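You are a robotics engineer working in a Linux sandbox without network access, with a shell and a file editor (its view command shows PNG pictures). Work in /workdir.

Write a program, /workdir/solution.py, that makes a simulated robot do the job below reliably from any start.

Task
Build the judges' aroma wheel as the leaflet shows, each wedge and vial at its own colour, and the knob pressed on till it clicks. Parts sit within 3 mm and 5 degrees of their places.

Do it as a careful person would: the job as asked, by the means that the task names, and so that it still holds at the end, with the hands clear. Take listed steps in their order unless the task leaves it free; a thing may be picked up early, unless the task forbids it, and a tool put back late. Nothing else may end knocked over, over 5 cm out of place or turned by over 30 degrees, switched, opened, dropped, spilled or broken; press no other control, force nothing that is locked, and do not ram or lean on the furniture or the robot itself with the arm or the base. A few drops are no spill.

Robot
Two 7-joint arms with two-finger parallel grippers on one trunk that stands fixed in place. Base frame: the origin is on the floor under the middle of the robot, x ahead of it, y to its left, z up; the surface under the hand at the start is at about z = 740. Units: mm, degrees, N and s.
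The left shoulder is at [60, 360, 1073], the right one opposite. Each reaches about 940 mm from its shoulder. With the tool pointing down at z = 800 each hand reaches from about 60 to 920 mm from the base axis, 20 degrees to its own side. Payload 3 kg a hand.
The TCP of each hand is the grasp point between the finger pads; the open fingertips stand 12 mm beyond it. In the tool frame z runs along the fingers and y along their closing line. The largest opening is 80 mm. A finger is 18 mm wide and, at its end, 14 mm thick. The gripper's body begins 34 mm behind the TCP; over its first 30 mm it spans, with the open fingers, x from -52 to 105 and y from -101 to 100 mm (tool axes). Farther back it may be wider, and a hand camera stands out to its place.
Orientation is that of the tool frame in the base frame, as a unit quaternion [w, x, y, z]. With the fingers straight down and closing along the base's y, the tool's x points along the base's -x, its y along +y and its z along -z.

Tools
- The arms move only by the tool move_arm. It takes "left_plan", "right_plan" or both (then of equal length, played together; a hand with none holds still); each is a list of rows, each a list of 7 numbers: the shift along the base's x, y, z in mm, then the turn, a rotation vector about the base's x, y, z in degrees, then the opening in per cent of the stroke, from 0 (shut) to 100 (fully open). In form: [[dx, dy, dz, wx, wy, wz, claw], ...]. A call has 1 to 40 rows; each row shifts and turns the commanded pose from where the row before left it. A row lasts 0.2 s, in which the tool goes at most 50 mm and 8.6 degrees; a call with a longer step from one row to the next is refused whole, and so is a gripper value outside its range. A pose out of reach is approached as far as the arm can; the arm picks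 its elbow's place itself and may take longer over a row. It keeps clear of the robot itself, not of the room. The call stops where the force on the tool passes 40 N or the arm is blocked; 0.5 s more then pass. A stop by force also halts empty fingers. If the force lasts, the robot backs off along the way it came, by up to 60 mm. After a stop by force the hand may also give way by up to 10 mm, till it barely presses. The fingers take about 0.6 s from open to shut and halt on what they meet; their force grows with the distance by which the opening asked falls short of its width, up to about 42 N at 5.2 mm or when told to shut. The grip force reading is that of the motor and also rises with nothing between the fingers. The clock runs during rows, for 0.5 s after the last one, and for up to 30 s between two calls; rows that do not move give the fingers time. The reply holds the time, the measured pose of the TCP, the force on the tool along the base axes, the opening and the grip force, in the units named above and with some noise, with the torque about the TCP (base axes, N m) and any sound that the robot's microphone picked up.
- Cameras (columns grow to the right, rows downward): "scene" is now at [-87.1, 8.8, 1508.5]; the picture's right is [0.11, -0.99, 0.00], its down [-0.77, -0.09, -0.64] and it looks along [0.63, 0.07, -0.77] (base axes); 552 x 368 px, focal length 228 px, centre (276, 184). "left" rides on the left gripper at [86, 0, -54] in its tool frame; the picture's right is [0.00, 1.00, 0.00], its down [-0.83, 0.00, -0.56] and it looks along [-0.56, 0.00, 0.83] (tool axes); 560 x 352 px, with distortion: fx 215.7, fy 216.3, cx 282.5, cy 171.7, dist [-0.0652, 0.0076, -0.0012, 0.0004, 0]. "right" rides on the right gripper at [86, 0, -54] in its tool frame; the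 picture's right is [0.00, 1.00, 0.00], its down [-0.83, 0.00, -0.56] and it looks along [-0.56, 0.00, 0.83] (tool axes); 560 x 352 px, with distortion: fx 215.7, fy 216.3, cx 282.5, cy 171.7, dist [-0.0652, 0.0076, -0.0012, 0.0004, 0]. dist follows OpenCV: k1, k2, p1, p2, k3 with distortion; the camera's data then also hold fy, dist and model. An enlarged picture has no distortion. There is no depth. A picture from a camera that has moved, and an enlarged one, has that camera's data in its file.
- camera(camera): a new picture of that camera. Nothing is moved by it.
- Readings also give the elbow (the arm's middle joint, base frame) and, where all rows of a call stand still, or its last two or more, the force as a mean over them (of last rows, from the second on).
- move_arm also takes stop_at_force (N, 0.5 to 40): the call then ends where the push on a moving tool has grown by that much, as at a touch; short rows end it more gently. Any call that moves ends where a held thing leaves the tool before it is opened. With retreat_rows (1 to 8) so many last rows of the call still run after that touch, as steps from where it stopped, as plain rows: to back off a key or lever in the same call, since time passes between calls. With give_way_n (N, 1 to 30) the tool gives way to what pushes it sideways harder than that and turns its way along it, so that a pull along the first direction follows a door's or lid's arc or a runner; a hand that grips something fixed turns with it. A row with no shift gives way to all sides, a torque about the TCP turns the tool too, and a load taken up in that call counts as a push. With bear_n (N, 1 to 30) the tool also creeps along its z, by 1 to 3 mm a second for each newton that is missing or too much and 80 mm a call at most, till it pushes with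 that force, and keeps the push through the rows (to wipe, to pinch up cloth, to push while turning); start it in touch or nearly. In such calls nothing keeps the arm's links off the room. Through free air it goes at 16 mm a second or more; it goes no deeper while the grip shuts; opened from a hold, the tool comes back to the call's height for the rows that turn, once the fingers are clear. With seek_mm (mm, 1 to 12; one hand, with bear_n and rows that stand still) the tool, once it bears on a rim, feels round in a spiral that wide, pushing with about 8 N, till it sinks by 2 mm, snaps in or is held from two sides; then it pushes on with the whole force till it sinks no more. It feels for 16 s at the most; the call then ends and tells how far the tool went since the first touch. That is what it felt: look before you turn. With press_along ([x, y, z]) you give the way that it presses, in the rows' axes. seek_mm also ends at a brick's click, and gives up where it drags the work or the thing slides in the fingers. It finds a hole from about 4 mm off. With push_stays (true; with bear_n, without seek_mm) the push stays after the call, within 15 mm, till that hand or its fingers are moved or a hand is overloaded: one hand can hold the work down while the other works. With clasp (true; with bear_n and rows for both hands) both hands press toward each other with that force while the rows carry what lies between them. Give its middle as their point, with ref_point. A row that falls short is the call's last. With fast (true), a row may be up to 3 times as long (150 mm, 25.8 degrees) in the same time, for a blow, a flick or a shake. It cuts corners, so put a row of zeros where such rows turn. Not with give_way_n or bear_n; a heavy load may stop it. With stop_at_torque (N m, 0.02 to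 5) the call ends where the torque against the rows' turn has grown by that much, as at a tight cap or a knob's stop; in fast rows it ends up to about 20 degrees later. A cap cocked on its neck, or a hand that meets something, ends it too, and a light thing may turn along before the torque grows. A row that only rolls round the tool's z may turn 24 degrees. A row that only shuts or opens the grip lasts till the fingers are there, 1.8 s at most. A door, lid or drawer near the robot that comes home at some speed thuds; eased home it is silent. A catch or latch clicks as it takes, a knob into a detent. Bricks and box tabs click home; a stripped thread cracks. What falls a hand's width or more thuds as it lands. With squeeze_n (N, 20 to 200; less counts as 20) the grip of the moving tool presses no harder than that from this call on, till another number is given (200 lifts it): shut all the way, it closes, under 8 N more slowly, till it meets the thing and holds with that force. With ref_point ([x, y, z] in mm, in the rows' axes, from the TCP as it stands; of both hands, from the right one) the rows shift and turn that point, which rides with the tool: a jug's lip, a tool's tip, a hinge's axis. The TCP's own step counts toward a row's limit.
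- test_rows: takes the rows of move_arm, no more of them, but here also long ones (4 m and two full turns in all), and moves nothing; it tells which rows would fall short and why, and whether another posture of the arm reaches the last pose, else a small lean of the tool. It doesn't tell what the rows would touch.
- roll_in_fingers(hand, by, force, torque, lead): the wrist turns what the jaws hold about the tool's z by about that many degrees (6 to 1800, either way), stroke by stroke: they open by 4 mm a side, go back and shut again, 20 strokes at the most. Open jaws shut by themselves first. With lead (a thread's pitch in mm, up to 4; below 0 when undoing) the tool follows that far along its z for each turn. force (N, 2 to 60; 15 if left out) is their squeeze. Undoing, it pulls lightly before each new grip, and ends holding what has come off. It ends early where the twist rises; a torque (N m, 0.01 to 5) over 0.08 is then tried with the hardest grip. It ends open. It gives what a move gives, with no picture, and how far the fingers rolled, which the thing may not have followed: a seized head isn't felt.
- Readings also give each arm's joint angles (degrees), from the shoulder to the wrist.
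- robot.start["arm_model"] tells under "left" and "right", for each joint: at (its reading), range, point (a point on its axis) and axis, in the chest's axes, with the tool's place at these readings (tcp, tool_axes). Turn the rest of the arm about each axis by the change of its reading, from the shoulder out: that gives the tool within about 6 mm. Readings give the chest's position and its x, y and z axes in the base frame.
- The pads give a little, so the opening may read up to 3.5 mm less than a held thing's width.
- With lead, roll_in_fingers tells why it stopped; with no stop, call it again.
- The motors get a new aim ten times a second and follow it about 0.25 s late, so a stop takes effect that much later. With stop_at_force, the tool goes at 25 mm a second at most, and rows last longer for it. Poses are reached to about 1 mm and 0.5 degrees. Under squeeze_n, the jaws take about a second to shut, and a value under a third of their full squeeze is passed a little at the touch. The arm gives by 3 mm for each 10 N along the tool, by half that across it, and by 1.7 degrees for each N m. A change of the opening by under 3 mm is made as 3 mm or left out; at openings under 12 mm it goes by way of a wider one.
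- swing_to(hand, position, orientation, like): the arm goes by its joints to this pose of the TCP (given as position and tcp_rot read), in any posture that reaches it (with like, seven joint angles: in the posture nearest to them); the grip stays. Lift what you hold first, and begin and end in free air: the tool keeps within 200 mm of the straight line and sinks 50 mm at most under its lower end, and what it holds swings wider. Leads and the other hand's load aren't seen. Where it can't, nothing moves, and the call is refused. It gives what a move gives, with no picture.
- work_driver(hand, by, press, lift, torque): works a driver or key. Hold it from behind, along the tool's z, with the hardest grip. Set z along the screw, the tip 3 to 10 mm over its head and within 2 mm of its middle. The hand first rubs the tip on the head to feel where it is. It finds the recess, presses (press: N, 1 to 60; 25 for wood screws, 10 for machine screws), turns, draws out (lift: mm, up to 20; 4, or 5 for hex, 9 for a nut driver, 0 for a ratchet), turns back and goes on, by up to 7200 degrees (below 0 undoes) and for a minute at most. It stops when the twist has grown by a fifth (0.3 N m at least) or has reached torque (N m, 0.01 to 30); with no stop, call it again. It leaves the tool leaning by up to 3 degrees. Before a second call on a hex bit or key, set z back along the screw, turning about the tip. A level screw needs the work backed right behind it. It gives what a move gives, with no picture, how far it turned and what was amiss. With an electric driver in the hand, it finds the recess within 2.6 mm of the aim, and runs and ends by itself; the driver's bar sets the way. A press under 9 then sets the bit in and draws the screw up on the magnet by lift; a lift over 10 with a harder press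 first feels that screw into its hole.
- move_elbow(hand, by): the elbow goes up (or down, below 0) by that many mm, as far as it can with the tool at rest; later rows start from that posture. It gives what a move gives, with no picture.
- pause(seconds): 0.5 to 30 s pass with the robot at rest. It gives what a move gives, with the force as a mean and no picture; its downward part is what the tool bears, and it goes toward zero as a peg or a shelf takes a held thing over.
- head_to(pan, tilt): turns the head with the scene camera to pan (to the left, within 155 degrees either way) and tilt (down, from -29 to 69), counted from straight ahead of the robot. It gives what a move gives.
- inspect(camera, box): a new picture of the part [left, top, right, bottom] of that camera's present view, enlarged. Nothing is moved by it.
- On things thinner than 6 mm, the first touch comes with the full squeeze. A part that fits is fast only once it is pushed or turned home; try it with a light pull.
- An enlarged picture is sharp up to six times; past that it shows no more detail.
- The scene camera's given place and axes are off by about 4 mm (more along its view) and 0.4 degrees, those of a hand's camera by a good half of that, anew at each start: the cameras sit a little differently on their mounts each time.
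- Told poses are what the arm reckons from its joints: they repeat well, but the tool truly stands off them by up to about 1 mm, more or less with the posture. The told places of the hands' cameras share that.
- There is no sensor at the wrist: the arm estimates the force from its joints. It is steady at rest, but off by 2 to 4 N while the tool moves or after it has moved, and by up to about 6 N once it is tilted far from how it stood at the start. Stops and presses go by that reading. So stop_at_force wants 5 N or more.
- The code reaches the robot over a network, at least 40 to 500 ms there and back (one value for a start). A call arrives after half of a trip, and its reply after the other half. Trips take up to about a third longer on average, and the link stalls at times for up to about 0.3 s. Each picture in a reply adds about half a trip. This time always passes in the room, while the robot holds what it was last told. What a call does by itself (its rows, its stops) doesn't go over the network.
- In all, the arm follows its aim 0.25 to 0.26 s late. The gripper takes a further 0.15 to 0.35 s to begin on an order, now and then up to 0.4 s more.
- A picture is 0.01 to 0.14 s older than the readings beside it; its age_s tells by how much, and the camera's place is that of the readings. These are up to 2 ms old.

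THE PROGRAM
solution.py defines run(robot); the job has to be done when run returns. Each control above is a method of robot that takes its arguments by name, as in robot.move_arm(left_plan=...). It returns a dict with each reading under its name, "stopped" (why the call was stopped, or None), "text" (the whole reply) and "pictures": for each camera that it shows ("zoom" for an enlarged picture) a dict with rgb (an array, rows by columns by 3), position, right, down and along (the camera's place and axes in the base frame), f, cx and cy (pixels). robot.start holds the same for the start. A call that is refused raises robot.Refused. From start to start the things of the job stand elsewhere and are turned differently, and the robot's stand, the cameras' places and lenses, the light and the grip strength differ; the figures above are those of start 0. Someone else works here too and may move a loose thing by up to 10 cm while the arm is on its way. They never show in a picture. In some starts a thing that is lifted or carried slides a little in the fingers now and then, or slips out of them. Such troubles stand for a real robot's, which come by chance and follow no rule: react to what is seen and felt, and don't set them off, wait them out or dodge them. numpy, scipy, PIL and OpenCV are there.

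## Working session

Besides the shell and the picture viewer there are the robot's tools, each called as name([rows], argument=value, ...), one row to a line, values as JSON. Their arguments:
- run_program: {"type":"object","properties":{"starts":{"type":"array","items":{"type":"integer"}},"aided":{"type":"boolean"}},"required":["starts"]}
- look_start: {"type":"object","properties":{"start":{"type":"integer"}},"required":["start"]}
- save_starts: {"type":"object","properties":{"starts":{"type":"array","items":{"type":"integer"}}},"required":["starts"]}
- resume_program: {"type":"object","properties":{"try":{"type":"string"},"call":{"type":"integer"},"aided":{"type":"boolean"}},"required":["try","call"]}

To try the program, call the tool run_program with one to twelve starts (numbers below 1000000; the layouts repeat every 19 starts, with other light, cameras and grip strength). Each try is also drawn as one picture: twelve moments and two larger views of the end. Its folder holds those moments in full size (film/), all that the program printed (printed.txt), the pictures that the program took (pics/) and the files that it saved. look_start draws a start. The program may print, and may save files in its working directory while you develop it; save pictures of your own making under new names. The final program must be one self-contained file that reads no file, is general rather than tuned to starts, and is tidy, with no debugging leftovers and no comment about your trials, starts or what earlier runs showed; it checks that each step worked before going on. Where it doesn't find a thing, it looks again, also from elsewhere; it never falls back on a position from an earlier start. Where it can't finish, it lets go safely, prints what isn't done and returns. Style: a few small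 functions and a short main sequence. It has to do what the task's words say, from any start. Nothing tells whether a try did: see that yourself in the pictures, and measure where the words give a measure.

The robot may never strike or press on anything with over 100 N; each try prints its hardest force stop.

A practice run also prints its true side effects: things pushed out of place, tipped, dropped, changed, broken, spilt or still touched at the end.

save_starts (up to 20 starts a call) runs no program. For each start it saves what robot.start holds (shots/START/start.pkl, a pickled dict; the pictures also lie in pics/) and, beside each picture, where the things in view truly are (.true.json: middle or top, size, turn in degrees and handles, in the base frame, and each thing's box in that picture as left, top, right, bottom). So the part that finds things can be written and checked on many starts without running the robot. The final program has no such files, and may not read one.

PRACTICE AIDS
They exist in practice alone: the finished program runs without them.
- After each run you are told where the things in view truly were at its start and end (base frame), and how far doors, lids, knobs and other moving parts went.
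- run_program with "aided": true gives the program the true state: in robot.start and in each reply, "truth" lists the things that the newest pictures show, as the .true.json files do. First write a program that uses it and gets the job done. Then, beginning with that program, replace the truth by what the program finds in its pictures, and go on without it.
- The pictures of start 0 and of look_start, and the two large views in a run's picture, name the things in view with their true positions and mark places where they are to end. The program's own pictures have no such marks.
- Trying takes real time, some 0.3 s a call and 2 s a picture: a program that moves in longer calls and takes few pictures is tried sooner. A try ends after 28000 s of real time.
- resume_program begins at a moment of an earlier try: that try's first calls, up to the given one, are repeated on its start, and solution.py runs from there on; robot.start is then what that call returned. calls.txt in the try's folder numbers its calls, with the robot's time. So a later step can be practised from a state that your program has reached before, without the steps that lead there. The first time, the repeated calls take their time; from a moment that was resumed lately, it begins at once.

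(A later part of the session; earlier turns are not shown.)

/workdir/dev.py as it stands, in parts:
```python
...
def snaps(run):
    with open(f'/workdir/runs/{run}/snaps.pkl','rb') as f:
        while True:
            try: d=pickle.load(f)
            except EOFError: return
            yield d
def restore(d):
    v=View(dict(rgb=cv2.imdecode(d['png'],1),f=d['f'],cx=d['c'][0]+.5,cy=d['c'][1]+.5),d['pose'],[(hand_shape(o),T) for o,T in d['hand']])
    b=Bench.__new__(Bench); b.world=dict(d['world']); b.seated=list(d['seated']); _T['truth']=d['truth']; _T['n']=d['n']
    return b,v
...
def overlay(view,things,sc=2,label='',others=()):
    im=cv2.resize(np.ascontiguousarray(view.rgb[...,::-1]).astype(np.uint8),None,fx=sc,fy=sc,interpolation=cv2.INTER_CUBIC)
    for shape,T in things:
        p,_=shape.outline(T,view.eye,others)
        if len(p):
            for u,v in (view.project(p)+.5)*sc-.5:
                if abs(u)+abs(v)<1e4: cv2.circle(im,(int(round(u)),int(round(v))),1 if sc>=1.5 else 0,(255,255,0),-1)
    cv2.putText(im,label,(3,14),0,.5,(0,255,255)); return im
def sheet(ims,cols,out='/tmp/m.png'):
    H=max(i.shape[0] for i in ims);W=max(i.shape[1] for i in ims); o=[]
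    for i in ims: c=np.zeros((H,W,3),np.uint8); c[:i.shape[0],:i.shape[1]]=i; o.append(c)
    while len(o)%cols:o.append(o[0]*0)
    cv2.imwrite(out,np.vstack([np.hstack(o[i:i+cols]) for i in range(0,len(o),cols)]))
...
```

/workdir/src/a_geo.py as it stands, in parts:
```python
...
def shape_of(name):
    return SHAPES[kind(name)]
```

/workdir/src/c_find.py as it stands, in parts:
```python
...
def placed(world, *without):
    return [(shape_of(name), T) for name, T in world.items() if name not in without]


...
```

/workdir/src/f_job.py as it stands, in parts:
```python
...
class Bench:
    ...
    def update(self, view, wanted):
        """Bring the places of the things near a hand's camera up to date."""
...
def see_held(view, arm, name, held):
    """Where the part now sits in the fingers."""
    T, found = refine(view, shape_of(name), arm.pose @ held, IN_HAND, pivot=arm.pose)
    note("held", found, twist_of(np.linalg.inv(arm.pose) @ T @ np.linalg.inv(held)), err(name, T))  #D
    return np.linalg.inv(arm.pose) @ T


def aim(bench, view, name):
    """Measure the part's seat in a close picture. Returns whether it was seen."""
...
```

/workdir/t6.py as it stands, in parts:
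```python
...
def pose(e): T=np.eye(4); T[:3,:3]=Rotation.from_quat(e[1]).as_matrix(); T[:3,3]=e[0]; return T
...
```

run_program(starts=[0], aided=true)

```text
start 0: the program ran to its end; ended at 405 s after 229 calls; force stops 0; side effects: none; picture: runs/012_start0/film.png
truly, at the start (base frame, mm): purple wedge middle [698.0, 350.0, 754.0], turned 172.0 degrees; purple aroma vial middle [447.0, -266.0, 771.0], turned 141.0 degrees; red wedge middle [711.0, -215.0, 754.0], turned 169.0 degrees; red aroma vial middle [594.0, -168.0, 771.0], turned -119.0 degrees; yellow wedge middle [487.0, 197.0, 754.0], turned -73.0 degrees; yellow aroma vial middle [369.0, -379.0, 771.0], turned 128.0 degrees; green wedge middle [368.0, 404.0, 754.0], turned 27.0 degrees; green aroma vial middle [613.0, -317.0, 771.0], turned -135.0 degrees; brown wedge middle [647.0, 207.0, 754.0], turned -119.0 degrees; brown aroma vial middle [607.0, -248.0, 771.0], turned -43.0 degrees; brass hub middle [694.0, -340.0, 750.0], turned -102.0 degrees; centre knob middle [716.0, -549.0, 754.0], turned 95.0 degrees; vial rack middle [545.0, -290.0, 751.0], turned -90.0 degrees; aroma wheel base middle [610.0, 0.0, 769.0], turned -90.0 degrees; leaflet middle [905.0, -75.0, 873.0], turned -94.0 degrees
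truly, at the end (base frame, mm): purple wedge middle [554.0, 0.0, 768.0], turned -90.0 degrees; purple aroma vial middle [447.0, -266.0, 771.0], turned 141.0 degrees; red wedge middle [593.0, -54.0, 768.0], turned -18.0 degrees; red aroma vial middle [594.0, -168.0, 771.0], turned -119.0 degrees; yellow wedge middle [655.0, -34.0, 768.0], turned 54.0 degrees; yellow aroma vial middle [369.0, -379.0, 771.0], turned 128.0 degrees; green wedge middle [657.0, 33.0, 768.0], turned 126.0 degrees; green aroma vial middle [613.0, -317.0, 771.0], turned -135.0 degrees; brown wedge middle [592.0, 53.0, 768.0], turned -162.0 degrees; brown aroma vial middle [607.0, -248.0, 771.0], turned -43.0 degrees; brass hub middle [609.0, -1.0, 773.0], turned -71.0 degrees; centre knob middle [716.0, -549.0, 754.0], turned 95.0 degrees
 the commanded pose now lies on the row's line, as far along as 
[211 p48 374s 600r] gap [ 0.1  0.7 -1.4]
[212 p48 376s 603r]   stay right 42 {} [610.9   2.1 780.8] 42.20 F[0.2, 1.2, 1.1] 
[213 p48 378s 605r]   move right 5 {} [610.9   1.3 865.9] F[0.3, 1.7, 0.3] 
[214 p49 378s 605r] base 0 0.94 at [610.6   0.4 740.6] up1.00 h180 ERR [0.6 0.4 0.6] tilt0 yaw-0.2
[214 p49 378s 606r] update hub [30.8 37.9 46.7 47.2] at [611.1   1.9 760.8] up1.00 h180 ERR [ 1.   1.8 -2.2] tilt0
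[214 p49 378s 606r] sits hub [-0.5 -1.5 -3.8 -0.1  0.  -0. ]
[214 p49 378s 606r] plan hub right cost 5.63 tip 0 to [610.6   0.3 764.6] 1.00
[216 p49 380s 607r]   move right 2 {} [611.1   2.5 866.6] F[0.2, 1.5, 0.0] 
[217 p50 380s 608r] base 0 0.95 at [610.6   0.6 740.6] up1.00 h180 ERR [0.6 0.6 0.6] tilt0 yaw-0.3
[217 p50 380s 608r] update hub [39.9 46.4 50.1 44.7] at [611.2   2.4 760.1] up1.00 h180 ERR [ 1.2  2.2 -2.9] tilt0
[217 p50 380s 608r] sits hub [-0.7 -1.8 -4.5 -0.5  0.   0.2]
[217 p50 380s 609r] plan hub right cost 5.63 tip 0 to [610.5   0.5 764.6] 1.00
[219 p50 382s 611r]   move right 3 {} [610.7   1.9 866. ] F[0.2, 0.9, -0.2] 
[220 p50 386s 614r]   move right 10 {'stop_at_force': 12} [610.9   2.2 781. ] F[0.8, 0.7, 1.5] 
[221 p50 388s 618r]   stay right 0 {} [610.8   2.3 781.3] 27.50 F[0.2, 0.9, 1.4] 
[222 p50 390s 622r]   move right 6 {} [610.3   0.1 865.6] F[1.2, 1.0, -1.5] 
[223 p51 390s 622r] held 0.82 [ 0.7  0.3 -2.8 -0.   0.5  0.8] at [610.1  -1.  847.2] up1.00 h169 ERR [0.1 1.1 0.2] tilt1
[223 p51 390s 622r] base 0 0.94 at [610.7   0.3 740.5] up1.00 h180 ERR [0.7 0.3 0.5] tilt0 yaw-0.2
[224 p51 393s 628r]   move right 4 {'stop_at_force': 10} [610.7   1.2 823.1] F[1.8, 1.4, -0.4] 
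[225 p51 397s 635r]   move right 16 {'stop_at_force': 6} [611.    1.6 781.2] F[0.2, 0.7, 2.1] 
[225 p51 397s 635r] gap [ 0.3  0.5 -1.7]
[226 p51 398s 639r]   stay right 42 {} [611.    0.9 780.7] 41.60 F[1.6, 1.0, 3.9] 
[227 p51 400s 641r]   move right 5 {} [610.5   1.4 864.6] F[1.2, -1.1, -0.7] 
[228 p52 400s 642r] base 0 0.94 at [610.7   0.5 740.3] up1.00 h180 ERR [0.7 0.5 0.3] tilt0 yaw-0.2
[228 p52 400s 642r] update hub [37.5 38.7 51.7 47.5] at [610.2   1.4 760.3] up1.00 h170 ERR [ 1.1  2.3 -2.7] tilt0
[228 p52 400s 642r] sits hub [ 0.5 -1.  -4.  -0.1 -0.1 -9.8]
Stopped: the hub would not go into its place. Not done: hub, knob, brown vial, green vial, yellow vial, red vial, purple vial.
[229 p52 405s 647r]   move right 16 {} [ 400.5 -600.6 1081.1] F[0.5, 2.1, 0.4] 
[229 p52 405s 647r] end
```

```bash
cd /workdir; grep -v "find \|   near\|  move.*{} \|  stay\|: 12}\|: 10}" runs/012_start0/printed.txt | cut -c1-135 | head -90; ls runs/012_start0/pics/*zoom.png | sed -n 24,30p
```

```text
[3 p1 6s 8r] camera right [ 85.2   0.4 -56.4] 0.95
[4 p2 6s 10r] camera left [ 86.1   0.6 -53.4] 0.93
[7 p4 8s 15r] base 0 0.94 at [618.1  -4.3 740.1] up1.00 h180
[9 p6 8s 23r] plan purple wedge left cost 1.13 tip 0 to [554.7  -4.2 754.1] 1.00
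[12 p7 20s 33r] update purple wedge [56.4 56.4] at [699.1 356.8 739.8] up1.00 h82 ERR [ 0.1 -0.2  0.3] tilt0 yaw0.2
[12 p7 20s 34r] plan purple wedge left cost 0.79 tip 0 to [554.7  -4.2 754.1] 1.00
[18 p8 34s 53r] held 0.82 [ 0.7 -0.  -0.5  0.8 -0.3 -0. ] at [554.4  -5.2 806.3] up1.00 h180 ERR [ 0.4 -0.1 -0.2] tilt0 yaw-0.3
[18 p8 34s 53r] base 0 0.83 at [610.8  -0.5 740.6] up1.00 h180 ERR [ 0.8 -0.5  0.6] tilt0 yaw-0.0
[20 p8 39s 61r]   move left 7 {'stop_at_force': 6} [547.8  -0.3 782.2] F[-0.9, -0.3, -1.2] stopped in row 7 (left hand): the force on t
[20 p8 39s 61r] gap [0.1 0.3 1.6]
[23 p9 42s 66r] base 0 0.95 at [610.9  -1.1 740.9] up1.00 h-180 ERR [ 0.9 -1.1  0.9] tilt0 yaw0.0
[23 p9 42s 66r] update purple wedge [ 0.  35.5 44.9 44.9] at [547.7  -0.6 753.3] up1.00 h180 ERR [ 0.9 -0.5 -0.2] tilt0 yaw-0.2
[23 p9 42s 66r] sits purple wedge [-0.2 -0.6 -1.5  0.1 -0.5 -0.2]
[23 p9 42s 67r] plan red wedge right cost 1.02 tip 0 to [591.3 -61.4 754.9] 1.00
[27 p10 51s 78r] update red wedge [50.3 49.9] at [ 711.8 -206.7  739.9] up1.00 h78 ERR [-0.6  1.3  0.4] tilt0 yaw-0.6
[27 p10 51s 79r] plan red wedge right cost 0.98 tip 0 to [591.3 -61.4 754.9] 1.00
[33 p11 68s 100r] held 0.87 [-0.2 -0.6 -0.5  0.7  0.4 -0.3] at [592.9 -60.3 806.8] up1.00 h-107 ERR [0.8 0.4 0.4] tilt0 yaw-0.4
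[33 p11 68s 101r] base 0 0.96 at [610.4   0.5 741.3] up1.00 h180 ERR [0.4 0.5 1.3] tilt0 yaw-0.3
[35 p11 73s 108r]   move right 7 {'stop_at_force': 6} [590.9 -60.  780.3] F[1.8, 0.6, 3.0] stopped in row 7 (right hand): the force on 
[35 p11 73s 108r] gap [ 0.5 -0.4 -0.5]
[38 p12 76s 113r] base 0 0.97 at [611.    0.9 741.2] up1.00 h180 ERR [1.  0.9 1.2] tilt0 yaw-0.2
[38 p12 76s 113r] update red wedge [ 0.  38.1 45.4 45.4] at [591.  -59.3 753.2] up1.00 h-108 ERR [ 0.1  0.4 -0.2] tilt0 yaw-0.4
[38 p12 76s 113r] sits red wedge [-0.  -0.1 -1.9  0.5  0.2 -0.2]
[38 p12 76s 114r] plan yellow wedge left cost 1.24 tip 0 to [662.1 -36.6 755.2] 1.00
[42 p13 87s 127r] update yellow wedge [55.7 55.6] at [479.5 194.8 739.9] up1.00 h-163 ERR [-0.7 -0.1  0.4] tilt0 yaw0.2
[42 p13 87s 128r] plan yellow wedge left cost 0.82 tip 0 to [662.1 -36.6 755.2] 1.00
[43 p13 87s 130r] out of reach
[43 p13 87s 130r] plan yellow wedge left cost 1.43 tip 10 to [662.1 -36.6 755.2] 1.00
[44 p13 87s 131r] out of reach
[44 p13 87s 132r] plan yellow wedge left cost 1.26 tip 0 to [662.1 -36.6 755.2] 1.00
[45 p13 87s 133r] out of reach
[45 p13 87s 134r] plan yellow wedge left cost 1.04 tip 0 to [662.1 -36.6 755.2] 1.00
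[46 p13 87s 136r] out of reach
[46 p13 87s 136r] plan yellow wedge left cost 0.97 tip 0 to [662.1 -36.6 755.2] 1.00
[47 p13 87s 138r] out of reach
[47 p13 87s 138r] plan yellow wedge left cost 1.17 tip 0 to [662.1 -36.6 755.2] 1.00
[48 p13 87s 139r] out of reach
[48 p13 87s 140r] plan yellow wedge left cost 1.37 tip -10 to [662.1 -36.6 755.2] 1.00
[54 p14 107s 158r] held 0.80 [-0.4 -0.6  0.   0.5 -0.4  0.1] at [663.  -37.8 807.4] up1.00 h-37 ERR [ 0.2 -0.5 -0.1] tilt0 yaw-0.5
[54 p14 107s 158r] base 0 0.98 at [609.3  -0.7 740.4] up1.00 h180 ERR [-0.7 -0.7  0.4] tilt0 yaw-0.0
[56 p14 112s 166r]   move left 7 {'stop_at_force': 6} [659.7 -38.2 779.5] F[0.1, -0.2, -0.4] stopped in row 7 (left hand): the force on
[56 p14 112s 166r] gap [ 0.5 -0.3 -0.5]
[59 p15 115s 170r] base 0 0.95 at [609.6  -0.6 740.3] up1.00 h-180 ERR [-0.4 -0.6  0.3] tilt0 yaw0.0
[59 p15 115s 171r] update yellow wedge [ 0.  38.  42.7 35.5] at [659.8 -38.7 755.7] up1.00 h-36 ERR [-1.  -0.3  2.1] tilt0 yaw-0.3
[59 p15 115s 171r] sits yellow wedge [-0.4 -1.3  1.3 -0.3 -0.8 -0.3]
[59 p15 115s 171r] plan green wedge left cost 3.25 tip 20 to [660.9  36.7 754.4] 1.00
[62 p16 120s 177r] update green wedge [56.9 56.9] at [371.6 396.9 740. ] up1.00 h-63 ERR [ 0.4 -0.8  0.5] tilt0 yaw0.0
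[62 p16 120s 177r] plan green wedge left cost 3.19 tip 20 to [660.9  36.7 754.4] 1.00
[68 p17 134s 195r] held 0.86 [-0.2 -0.1  0.4 -0.2  1.  -0.3] at [661.4  36.4 805.7] up1.00 h36 ERR [-0.3  0.3 -0.8] tilt1 yaw0.3
[68 p17 134s 195r] base 0 0.77 at [610.   -0.1 740.2] up1.00 h180 ERR [ 0.  -0.1  0.2] tilt0 yaw-0.1
[70 p17 138s 202r]   move left 6 {'stop_at_force': 6} [662.1  36.9 779.7] F[-1.5, 0.3, 3.5] 
[70 p17 138s 202r] gap [ 0.8  0.1 -1. ]
[73 p18 142s 208r] base 0 0.90 at [610.   -0.1 740.1] up1.00 h180 ERR [-0.  -0.1  0.1] tilt0 yaw-0.2
[73 p18 142s 208r] update green wedge [ 0.  48.8 48.7 48.6] at [662.5  37.  753. ] up1.00 h36 ERR [-0.3 -0.  -0.5] tilt0 yaw-0.5
[73 p18 142s 208r] sits green wedge [ 0.9 -0.6 -1.1 -0.2  0.2 -0.3]
[73 p18 142s 209r] plan brown wedge left cost 2.83 tip 0 to [590.6  60.2 754.1] 1.00
[76 p19 146s 213r] update brown wedge [50.6 50.4] at [640.9 209.8 739.8] up1.00 h151 ERR [ 0.1 -0.6  0.3] tilt0 yaw-0.0
[76 p19 146s 214r] plan brown wedge left cost 2.65 tip 0 to [590.6  60.2 754.1] 1.00
[82 p20 159s 230r] held 0.75 [-0.1 -0.1  0.2 -0.2 -0.2  0.5] at [590.6  59.5 806.1] up1.00 h108 ERR [ 0.7 -0.2 -0.4] tilt0 yaw-0.5
[82 p20 159s 230r] base 0 0.76 at [609.3  -1.2 740.8] up1.00 h-180 ERR [-0.7 -1.2  0.8] tilt0 yaw0.1
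[84 p20 163s 238r]   move left 6 {'stop_at_force': 6} [590.   59.9 781.8] F[-0.2, 0.5, -0.9] stopped in row 5 (left hand): the force on
[84 p20 163s 238r] gap [0.8 0.7 1.5]
[87 p21 166s 242r] base 0 0.79 at [609.   -1.2 741. ] up1.00 h180 ERR [-1.  -1.2  1. ] tilt0 yaw-0.1
[87 p21 166s 242r] update brown wedge [ 0.  23.1 21.6 36.7] at [589.6  59.8 753.5] up1.00 h108 ERR [-0.2 -0.  -0. ] tilt0 yaw-0.2
[87 p21 166s 242r] sits brown wedge [ 0.6 -0.3 -1.5  0.1 -0.3 -0.1]
[87 p21 166s 243r] plan hub right cost 2.99 tip 10 to [608.9  -1.2 765. ] 1.00
[91 p22 175s 250r] update hub [49.8 49. ] at [ 694.6 -340.3  740. ] up1.00 h-1 ERR [ 0.6 -0.3 -0. ] tilt0
[91 p22 175s 250r] plan hub right cost 2.95 tip 10 to [608.9  -1.2 765. ] 1.00
[97 p23 187s 267r] held 0.86 [-0.3  0.  -0.3 -0.  -0.2  0. ] at [609.1   0.1 845.3] up1.00 h50 ERR [0.  1.  0.3] tilt0
[97 p23 187s 267r] base 0 0.94 at [610.6   0.8 740.8] up1.00 h180 ERR [0.6 0.8 0.8] tilt0 yaw-0.2
[99 p23 191s 275r]   move right 15 {'stop_at_force': 6} [610.8  -0.6 816.6] F[-1.2, 0.8, -1.2] stopped in row 5 (right hand): the force
[99 p23 191s 275r] gap [ 0.4 -0.7 31.3]
[101 p24 193s 278r] held 0.87 [ 0.   0.  -0.   0.  -0.1  0. ] at [610.1   1.  844.7] up1.00 h50 ERR [ 0.2 -0.  -0.3] tilt1
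[101 p24 193s 278r] base 0 0.93 at [610.6   0.5 740.5] up1.00 h180 ERR [0.6 0.5 0.5] tilt0 yaw-0.2
[103 p24 198s 289r]   move right 16 {'stop_at_force': 6} [610.5  -0.  800.8] F[1.3, 0.2, -0.8] stopped in row 10 (right hand): the forc
[103 p24 198s 289r] gap [ 0.1  0.2 15.8]
[105 p25 200s 293r] held 0.90 [-0. -0.  0. -0.  0.  0.] at [610.7   0.8 844.6] up1.00 h49 ERR [-0.3  0.7  0.6] tilt0
[105 p25 200s 293r] base 0 0.94 at [611.1   0.6 740.5] up1.00 h180 ERR [1.1 0.6 0.5] tilt0 yaw-0.3
[107 p25 205s 303r]   move right 16 {'stop_at_force': 6} [610.4   0.  816.5] F[0.2, -0.4, 0.9] stopped in row 5 (right hand): the force
[107 p25 205s 303r] gap [-0.5  0.2 31.5]
[109 p26 206s 307r] held 0.86 [-0.  -0.   0.  -0.1  0.  -0.3] at [611.2   0.8 843.8] up1.00 h50 ERR [ 0.2  0.8 -0.2] tilt0
[109 p26 206s 307r] base 0 0.96 at [610.6   0.5 740.3] up1.00 h180 ERR [0.6 0.5 0.3] tilt0 yaw-0.3
[111 p26 213s 318r]   move right 16 {'stop_at_force': 6} [610.3  -0.4 783.8] F[1.3, 0.8, 3.2] 
[111 p26 213s 318r] gap [-0.1 -0.1 -1. ]
[114 p27 217s 326r] base 0 0.93 at [610.8   0.6 740.4] up1.00 h180 ERR [0.8 0.6 0.4] tilt0 yaw-0.2
[114 p27 217s 326r] update hub [ 0.  39.6 50.8 46.4] at [611.3   1.4 760.3] up1.00 h50 ERR [ 1.2  1.3 -2.7] tilt0
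[114 p27 217s 326r] sits hub [  -0.6   -0.8   -4.1   -0.6    0.  -130. ]
[114 p27 217s 327r] plan hub right cost 5.63 tip 0 to [610.8   0.6 764.4] 1.00
[117 p28 220s 329r] base 0 0.95 at [610.9   0.9 740.7] up1.00 h180 ERR [0.9 0.9 0.7] tilt0 yaw-0.2
[117 p28 220s 329r] update hub [28.2 53.8 55.8 49. ] at [611.7   2.1 760.4] up1.00 h50 ERR [ 1.6  2.  -2.6] tilt0
runs/012_start0/pics/131_zoom.png
runs/012_start0/pics/135_zoom.png
runs/012_start0/pics/141_zoom.png
runs/012_start0/pics/144_zoom.png
runs/012_start0/pics/151_zoom.png
runs/012_start0/pics/157_zoom.png
runs/012_start0/pics/160_zoom.png
```

```bash
cd /workdir && cat > t11.py <<'E'
from dev import *
ims=[]
for d in snaps(sys.argv[1]):
    if d['n'] in map(int,sys.argv[2:]):
        b,v=restore(d); name=d['args'][0]
        if d['tag']=='update': b.update(v,name); th=placed(b.world)
        else:
            class A: pose=d['args'][1]
            held=see_held(v,A,name,d['args'][2]); v.blind.append((shape_of(name),A.pose@held)); aim(b,v,name); th=placed(b.world)+[v.blind[-1]]
        ims.append(overlay(v,th,1.5,str(d['n']),th+v.blind))
sheet(ims,2)
E
python t11.py 012_start0 97 114 117 87
```

```text
[87 p0 0s 0r] base 0 0.79 at [609.   -1.2 741. ] up1.00 h180 ERR [-1.  -1.2  1. ] tilt0 yaw-0.1
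[87 p0 0s 0r] update brown wedge [ 0.   23.08 21.62 36.71] at [589.6  59.8 753.5] up1.00 h108 ERR [-0.2 -0.  -0. ] tilt0 yaw-0.2
[97 p0 0s 0r] held 0.86 [-0.31  0.04 -0.26 -0.02 -0.24  0.04] at [609.1   0.1 845.3] up1.00 h50 ERR [0.  1.  0.3] tilt0
[97 p0 0s 1r] base 0 0.94 at [610.6   0.8 740.8] up1.00 h180 ERR [0.6 0.8 0.8] tilt0 yaw-0.2
[114 p0 0s 1r] base 0 0.93 at [610.8   0.6 740.4] up1.00 h180 ERR [0.8 0.6 0.4] tilt0 yaw-0.2
[114 p0 0s 1r] update hub [ 0.   39.61 50.77 46.41] at [611.3   1.4 760.3] up1.00 h50 ERR [ 1.2  1.3 -2.7] tilt0
[117 p0 0s 1r] base 0 0.95 at [610.9   0.9 740.7] up1.00 h180 ERR [0.9 0.9 0.7] tilt0 yaw-0.2
[117 p0 0s 1r] update hub [28.23 53.78 55.8  49.03] at [611.7   2.1 760.4] up1.00 h50 ERR [ 1.6  2.  -2.6] tilt0
```

View /tmp/m.png

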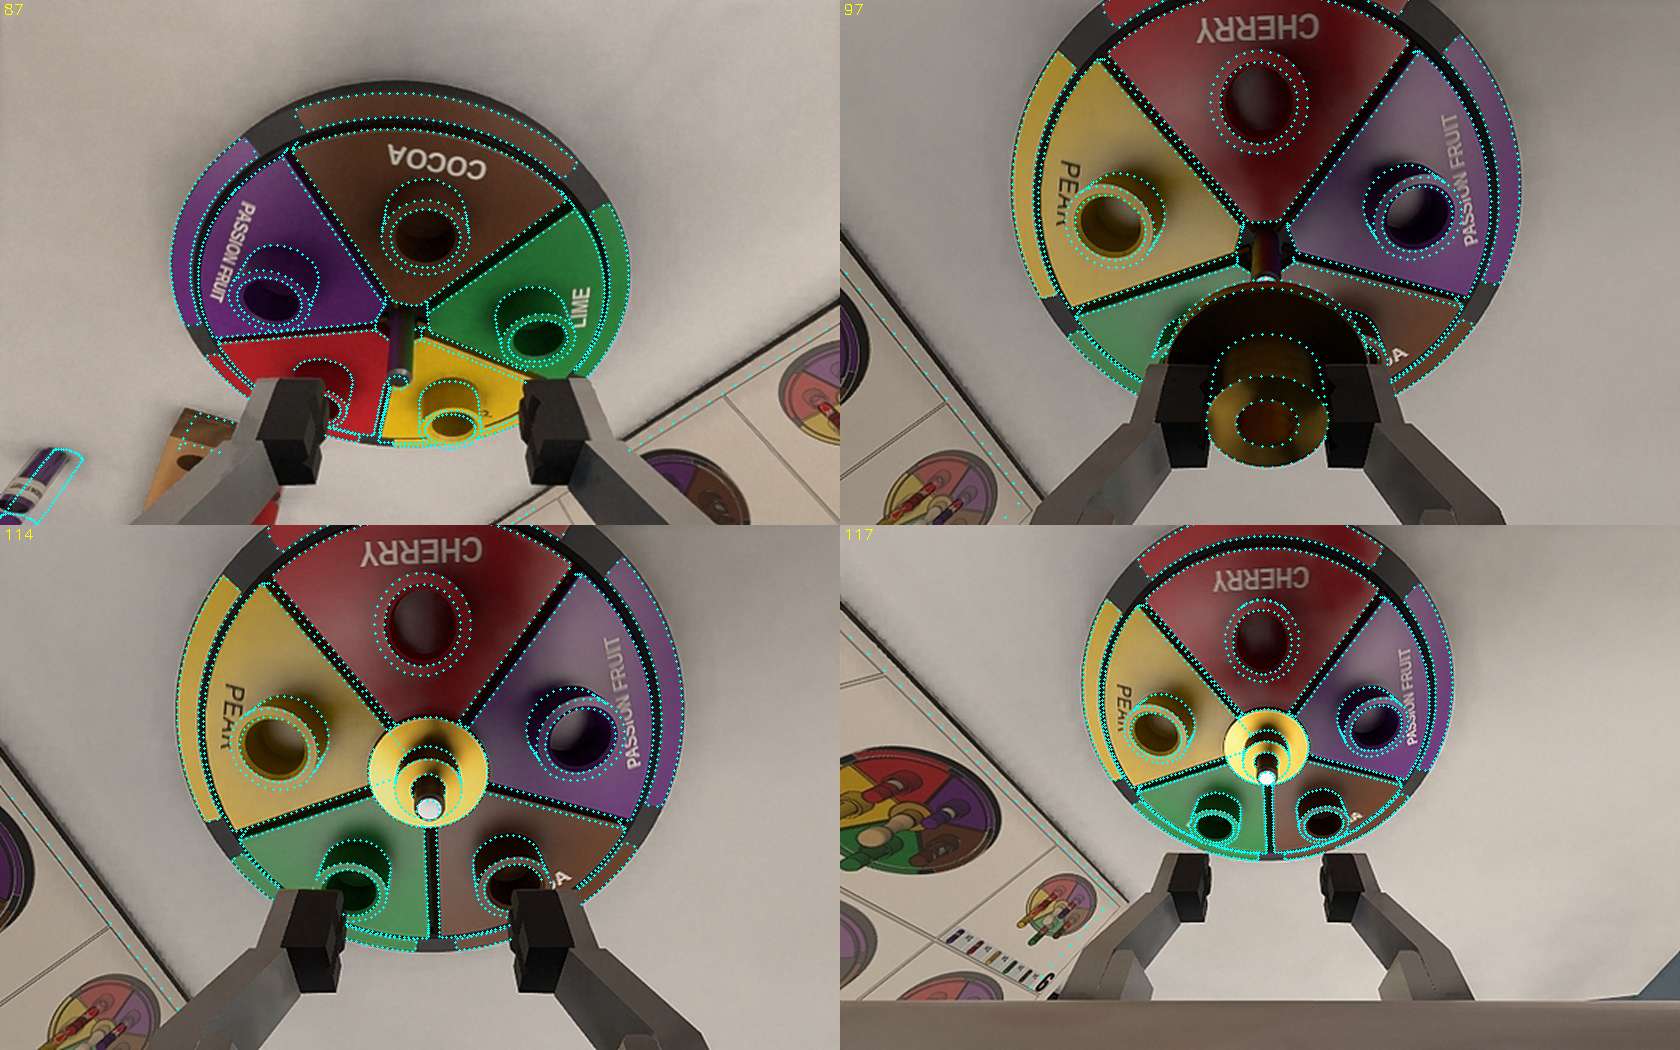

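```bash
cd /workdir && ls && wc -l src/*.py && cat src/a_geo.py src/b_vision.py
```

```text
build.py
data
dev.py
devlib.py
fitlib.py
meas.py
meas2.py
meas3.py
mont.py
pics
runs
shots
solution.py
src
start0
t1.py
t10.py
t11.py
t2.py
t3.py
t4.py
t5.py
t6.py
t7.py
t8.py
t9.py
tab.py
view.py
  151 src/a_geo.py
  141 src/b_vision.py
   80 src/c_find.py
  102 src/d_arm.py
  106 src/e_plan.py
  261 src/f_job.py
   49 src/z_debug.py
  890 total
import collections
import functools
import itertools

import cv2
import numpy as np
from scipy.ndimage import gaussian_filter1d, map_coordinates, maximum_filter
from scipy.spatial import ConvexHull
from scipy.spatial.transform import Rotation

TABLE = 740.0
COLOURS = ("purple", "red", "yellow", "green", "brown")    # anticlockwise round the base
FLOOR, PLATE, SOCKET_AT = 14.0, 10.0, 63.0                 # pocket floor, wedge plate, socket radius


# ---------------------------------------------------------------- geometry

def frame(at=(0, 0, 0), yaw=0.0, pitch=0.0, roll=0.0):
    T = np.eye(4)
    T[:3, :3] = Rotation.from_euler("ZYX", [yaw, pitch, roll], degrees=True).as_matrix()
    T[:3, 3] = at
    return T


def moved(T, by):
    return frame(by) @ T


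def carry(T, points):
    return np.asarray(points, float) @ T[:3, :3].T + T[:3, 3]


def heading(v):
    return np.degrees(np.arctan2(v[1], v[0]))


def wrap(angle):
    return (angle + 180) % 360 - 180


def arc(radius, z, at=(0, 0), span=(0, 360), n=37):
    a = np.radians(np.linspace(*span, n))
    return np.c_[at[0] + radius * np.cos(a), at[1] + radius * np.sin(a), np.full(n, z)]


def lathe(*profile):
    return np.vstack([arc(radius, z)[:-1] for z, radius in profile])


def block(xs, ys, zs):
    return np.array(list(itertools.product(xs, ys, zs)), float)


def samples(a, b, step):
    n = int(np.ceil(np.linalg.norm(b - a) / step))
    return a + np.outer((np.arange(n) + 0.5) / n, b - a)


class Shape:
    """A union of convex solids (the first `tinted` carry its colour) with painted lines."""

    def __init__(self, solids, lines=(), tinted=None, drawn=None, step=3.0):
        hulls = [ConvexHull(s) for s in solids]
        self.solids, self.tinted = solids, solids[:tinted]
        self.planes = [np.unique(h.equations.round(5), axis=0) for h in hulls]
        sides = [(a, b, np.zeros(3), np.zeros(3)) for line in lines for a, b in zip(line, line[1:])]
        for h in hulls[:drawn]:
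            for i, k in itertools.product(range(len(h.simplices)), range(3)):
                n, m = h.equations[i, :3], h.equations[h.neighbors[i, k], :3]
                if i < h.neighbors[i, k] and n @ m < 0.9999:
                    sides.append((*h.points[np.delete(h.simplices[i], k)], n, m))
        self.edges = np.array([(p, (b - a) / np.linalg.norm(b - a), n, m)
                               for a, b, n, m in sides for p in samples(a, b, step)])
        self.points = np.vstack([*solids, self.edges[:, 0]])
        self.core = np.vstack([s.mean(0) + k * (s[::1 + len(s) // 30] - s.mean(0)) for s in self.tinted for k in (0.5, 0.8)])
        self.middle = np.mean([np.vstack(self.tinted).min(0), np.vstack(self.tinted).max(0)], 0)
        self.radius = np.linalg.norm(self.points - self.middle, axis=1).max()

    def entry(self, T, starts, ways, inset=0.0):
        """How far along each ray (in lengths of its way) the shape begins; inf for a miss."""
        starts, ways = carry(np.linalg.inv(T), starts), ways @ T[:3, :3]
        first = np.full(len(ways), np.inf)
        for planes in self.planes:
            rate = ways @ planes[:, :3].T + 1e-9
            t = -(starts @ planes[:, :3].T + planes[:, 3] + inset) / rate
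            near, far = np.where(rate < 0, t, 0).max(1), np.where(rate > 0, t, np.inf).min(1)
            first = np.where(near < far, np.minimum(first, near), first)
        return first

    def outline(self, T, eye, others=()):
        """Points and directions of the edges that can be seen from the eye."""
        p, way, n, m = self.edges.transpose(1, 0, 2)
        sight = carry(np.linalg.inv(T), eye) - p
        front, back = (n * sight).sum(1) >= 0, (m * sight).sum(1) >= 0
        keep = (front != back) | (front & ((n * m).sum(1) < 0.6))
        p, way = carry(T, p[keep]), way[keep] @ T[:3, :3].T
        for shape, where in [(self, T), *others]:
            keep = shape.entry(where, eye, p - eye, inset=0.3) > 1
            p, way = p[keep], way[keep]
        return p, way


def wedge_shape():
    rim = np.vstack([arc(99.2, 0, (-SOCKET_AT, 0), (-34.7, 34.7), 13), [[-50.4, 6.4, 0], [-50.4, -6.4, 0]]])
    return Shape([np.vstack([rim, rim + [0, 0, PLATE]]), lathe((PLATE, 17), (29, 17))], [arc(13.5, 29)])


def base_shape():
    lines = [arc(4.5, 59, n=13)]
    for a in range(0, 360, 72):
        lines.append(arc(16, FLOOR, arc(64, 0, span=(a, a), n=1)[0], n=25))
        inner, outer = (arc(r, 20.5, span=(a - 30, a + 30), n=21) for r in (103.7, 112.5))
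        lines += [np.vstack([outer[:1], inner, outer[-1:]]), outer]
    return Shape([lathe((0, 113), (FLOOR, 113)), lathe((FLOOR, 6), (58, 6))], lines, drawn=0, step=5)


@functools.cache
def hand_shape(opening):
    """The gripper in the tool frame, with its camera and the wrist."""
    g = opening / 2
    boxes = [((-9, 9), (s * g, s * (g + wide)), zs) for s in (1, -1) for wide, zs in ((14, (-8, 12)), (24, (-34, -8)))]
    boxes += [((-20, 20), (-101, 101), (-34, -50)), ((-28, 28), (-101, 101), (-55, -110)),
              ((-53, -28), (-18, 18), (-44, -84)), ((80, 110), (-22, 22), (-58, -85))]
    solids = [block(*(np.linspace(a, b, 2 + int(abs(b - a) / 19)) for a, b in box)) for box in boxes]
    return Shape(solids + [lathe((-110, 50), (-150, 90), (-260, 90))], step=100)


PAD = np.array([(6.5, 13, 11.4), (6.5, 0, 11.4), (2.2, 0, 12.2), (-2.3, 0, 12.2), (-7, 0, 11.3), (-9, 0, 5.9),
                (-8.7, 0, -5.3), (-8.7, 9, -5.3)])
OPEN_PADS = Shape([block((-20, 20), (-101, 101), (-34, -50))],
                  [(PAD + [0, 40, 0]) * [1, s, 1] for s in (1, -1)], drawn=0, step=0.7)
SHEET = np.array([[0, -209, 1], [0, 209, 1], [152, 209, 263], [152, -209, 263], [0, -209, 1]], float)
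SHAPES = {
    "base": base_shape(),
    "wedge": wedge_shape(),
    "hub": Shape([lathe((0, 27), (4.6, 27)), lathe((4.6, 14), (20, 14))], [arc(7.2, 20, n=19)]),
    "knob": Shape([lathe((0, 13.3), (5, 13.5), (20, 8.5)), lathe((10, 10.5), (38, 7.8)),
                   lathe((32, 7.5), (43, 15), (55.5, 15), (59, 12.5), (60, 10))], [arc(6.5, 0, n=19)], step=2),
    "vial": Shape([lathe((46, 11), (61.6, 11)), lathe((0, 10.6), (50, 10.6))], tinted=1, step=2),
    "rack": Shape([block((-130, 130), (-22, 22), (0, 22))],
                  [arc(12, 22, (x, 0), n=13) for x in range(-104, 105, 52)], step=6),
    "leaflet": Shape([np.vstack([SHEET, SHEET * [1.3, 1, 0]])], [SHEET], drawn=0, step=10),
}


def kind(name):
    return name.split()[-1]


def shape_of(name):
    return SHAPES[kind(name)]


# ---------------------------------------------------------------- vision

HUES = {"purple": (-81, 18), "red": (-3, 9), "yellow": (50, 9), "green": (133, 22), "brown": (19, 5),
        "hub": (48, 14), "knob": (36, 7), "rack": (28, 5)}


class View:
    """An undistorted picture with its camera."""

    def __init__(self, picture, pose=None, blind=()):
        self.pose = frame(picture["position"]) if pose is None else pose
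        if pose is None:
            self.pose[:3, :3] = Rotation.from_matrix(np.c_[picture["right"], picture["down"], picture["along"]]).as_matrix()
        self.axes, self.eye = self.pose[:3, :3].T, self.pose[:3, 3]
        self.f, self.centre = picture["f"], np.array([picture["cx"], picture["cy"]]) - 0.5
        self.rgb = np.array(picture["rgb"], np.float32)
        self.blind = list(blind)    # shapes that hide part of the picture
        self.tint, self.edge_maps = functools.cache(self.tint), functools.cache(self.edge_maps)

    def project(self, points):
        p = (np.atleast_2d(points) - self.eye) @ self.axes.T
        return self.centre + self.f * p[..., :2] / np.maximum(p[..., 2:], 1)

    def lift(self, pixel, z):
        """The point at height z that the pixel shows."""
        way = np.r_[(np.asarray(pixel) - self.centre) / self.f, 1] @ self.axes
        return self.eye + way * (z - self.eye[2]) / min(way[2], -1e-3)

    def scale(self, point):
        return self.f / max((point - self.eye) @ self.axes[2], 1)

    def shows(self, points, margin=2):
        uv = self.project(points)
        return ((uv > margin) & (uv < np.array(self.rgb.shape[1::-1]) - 1 - margin)).all(1)

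    def read(self, image, points, *layer):
        u, v = self.project(points).round().astype(int).transpose(-1, *range(points.ndim - 1))
        return image[(*layer, v.clip(0, len(self.rgb) - 1), u.clip(0, self.rgb.shape[1] - 1))]

    def tint(self, name):
        """How well each pixel has the thing's colour, with the table taken as white."""
        light = self.rgb.sum(2)
        grey = np.ptp(self.rgb, axis=2) < 0.12 * light
        white = np.median(self.rgb[grey & (light >= np.percentile(light[grey], 70))], axis=0)
        hsv = cv2.cvtColor(cv2.GaussianBlur(self.rgb, (0, 0), 0.8) / white.astype(np.float32), cv2.COLOR_RGB2HSV)
        hue, width = HUES[name.split()[0]]
        return np.clip(2 - abs(wrap(hsv[..., 0] - hue)) / width, 0, 1) * np.clip(hsv[..., 1] * 10 - 0.8, 0, 1)

    def edge_maps(self, blur):
        """Edge strength, from 0 to 1, for eight directions of the normal."""
        smooth = cv2.GaussianBlur(self.rgb, (0, 0), blur)
        gy, gx = np.gradient(smooth * blur, axis=(0, 1))
        slopes = np.stack([np.linalg.norm(gx * np.cos(a) + gy * np.sin(a), axis=2) for a in np.arange(8) * np.pi / 8])
        maps = np.maximum(slopes - np.roll(slopes, 4, axis=0), 0) / (slopes.max(0) + 6)
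        maps[:, [0, -1]] = maps[:, :, [0, -1]] = 0.2
        return maps


def nearest_edges(view, points, ways, window):
    """For each model point: its pixel, the normal there, the shift to the picture's edge, its strength."""
    uv = view.project(points)
    normal = (view.project(points + 0.1 * ways) - uv)[:, ::-1] * [1, -1]
    normal /= np.linalg.norm(normal, axis=1, keepdims=True) + 1e-9
    steps = np.arange(-np.ceil(2 * window) - 3, np.ceil(2 * window) + 3.1, 0.5)
    at = (uv[:, None] + steps[:, None] * normal[:, None]).transpose(2, 0, 1)[::-1]
    colours = np.stack([map_coordinates(view.rgb[..., k], at, order=1, mode="nearest") for k in range(3)], -1)
    slope = np.linalg.norm(gaussian_filter1d(colours, 1.6, axis=1, order=1), axis=2) * 2
    peaks = np.where(slope >= maximum_filter(slope, (1, 3)), slope, 0)
    k = (np.sqrt(peaks) * np.exp(-0.5 * (steps / window) ** 2))[:, 1:-1].argmax(1) + 1
    a, b, c = (slope[np.arange(len(k)), k + i] for i in (-1, 0, 1))
    return uv, normal, steps[k] + 0.25 * (a - c) / np.minimum(a - 2 * b + c, -1e-6), b


def twisted(T, twist, pivot):
    """T shifted (mm) and turned (degrees) by the twist, which is given in the pivot's frame."""
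    step = frame(twist[:3])
    step[:3, :3] = Rotation.from_rotvec(twist[3:], degrees=True).as_matrix()
    return pivot @ step @ np.linalg.inv(pivot) @ T


def refine(view, shape, T, spread, others=(), reach=4.0, pivot=None):
    """Fit the shape's edges to the picture. Returns the pose and the share of edges that were found."""
    pivot = frame(carry(T, shape.middle)) if pivot is None else pivot
    scale, twist = view.scale(carry(T, shape.middle)), np.zeros(6)
    fine = max(0.8, 0.35 * scale)
    for window in np.geomspace(max(reach * scale, fine), fine, 6):
        now = twisted(T, twist, pivot)
        points, ways = shape.outline(now, view.eye, [*others, *view.blind])
        inside = view.shows(points)
        if inside.sum() < 12:
            return T, 0.0
        points, ways = points[inside], ways[inside]
        uv, normal, shift, strength = nearest_edges(view, points, ways, window)
        J = np.stack([((view.project(carry(twisted(np.eye(4), d, pivot), points)) - uv) * normal).sum(1)
                      for d in 0.01 * np.eye(6)], 1) / 0.01
        step = np.zeros(6)
        for soft in (1.5, 1, 0.6, 0.5):
            weight = np.minimum(strength / 8, 1) / (1 + ((shift - J @ step) / (soft * window)) ** 2) ** 2
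            weight *= 60 / len(shift) / fine ** 2
            prior = 1 / np.square(spread)
            step = np.linalg.solve(J.T @ (J * weight[:, None]) + np.diag(prior), J.T @ (weight * shift) - prior * twist)
        twist += step
    found = (abs(shift - J @ step) < 1.3 * fine) * np.clip(strength / 3 - 0.6, 0, 1)
    return twisted(T, twist, pivot), found.mean()


def slide(view, name, T, reach, others=(), count=150):
    """Try level shifts of the pose within reach. Returns the best score and pose."""
    shape, middle = shape_of(name), carry(T, shape_of(name).middle)
    points, ways = shape.outline(T, view.eye, [*others, *view.blind])
    if len(points) < 12:
        return 0.0, T
    points, ways = points[::1 + len(points) // count], ways[::1 + len(points) // count]
    grid = np.linspace(-reach, reach, 2 * min(int(reach / 1.5), 10) + 1)
    shifts, score = block(grid, grid, (0,))[:, None], 1
    if name.split()[0] in HUES:
        out = points[::2] + 5 * (points[::2] - middle) / np.linalg.norm(points[::2] - middle, axis=1)[:, None]
        out = out[np.isinf(shape.entry(T, view.eye, out - view.eye))]
        core = carry(T, shape.core[::1 + 2 * len(shape.core) // count])
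        inner, outer = (view.read(view.tint(name), p + shifts).sum(1) / max(len(p), 1) for p in (core, out))
        best = np.argsort(0.5 * outer - inner)[:120]
        shifts, score = shifts[best], np.maximum(inner - 0.5 * outer, 0)[best]
    bins = np.round(heading((view.project(points + 0.1 * ways) - view.project(points)).T) / 22.5 + 4).astype(int) % 8
    blur = 0.7 * np.ptp(grid[:2]) * view.scale(middle)
    score = score * view.read(view.edge_maps(1 if blur < 1.5 else 2 if blur < 3 else 4), points + shifts, bins).mean(1)
    return score.max(), moved(T, shifts[score.argmax(), 0])


def blobs(view, name, z, others):
    """Points at height z where the picture shows the thing's colour in a patch of its size, best first."""
    tint = view.tint(name).copy()
    for shape, T in others:
        for solid in shape.solids:
            cv2.fillConvexPoly(tint, cv2.convexHull(view.project(carry(T, solid)).clip(-4000, 4000).astype(np.int32)), 0)
    size = 0.3 * np.ptp(np.vstack(shape_of(name).tinted), axis=0)[:2].prod() ** 0.5
    size *= view.scale(view.lift(np.array(view.rgb.shape[1::-1]) / 2, z))
    heat = cv2.GaussianBlur(tint, (0, 0), size) - 0.5 * cv2.GaussianBlur(tint, (0, 0), 3 * size)
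    v, u = np.nonzero((heat > 0.1) & (heat == maximum_filter(heat, int(3 * size) + 1)))
    return [view.lift((u[k], v[k]), z) for k in np.argsort(-heat[v, u])]
```

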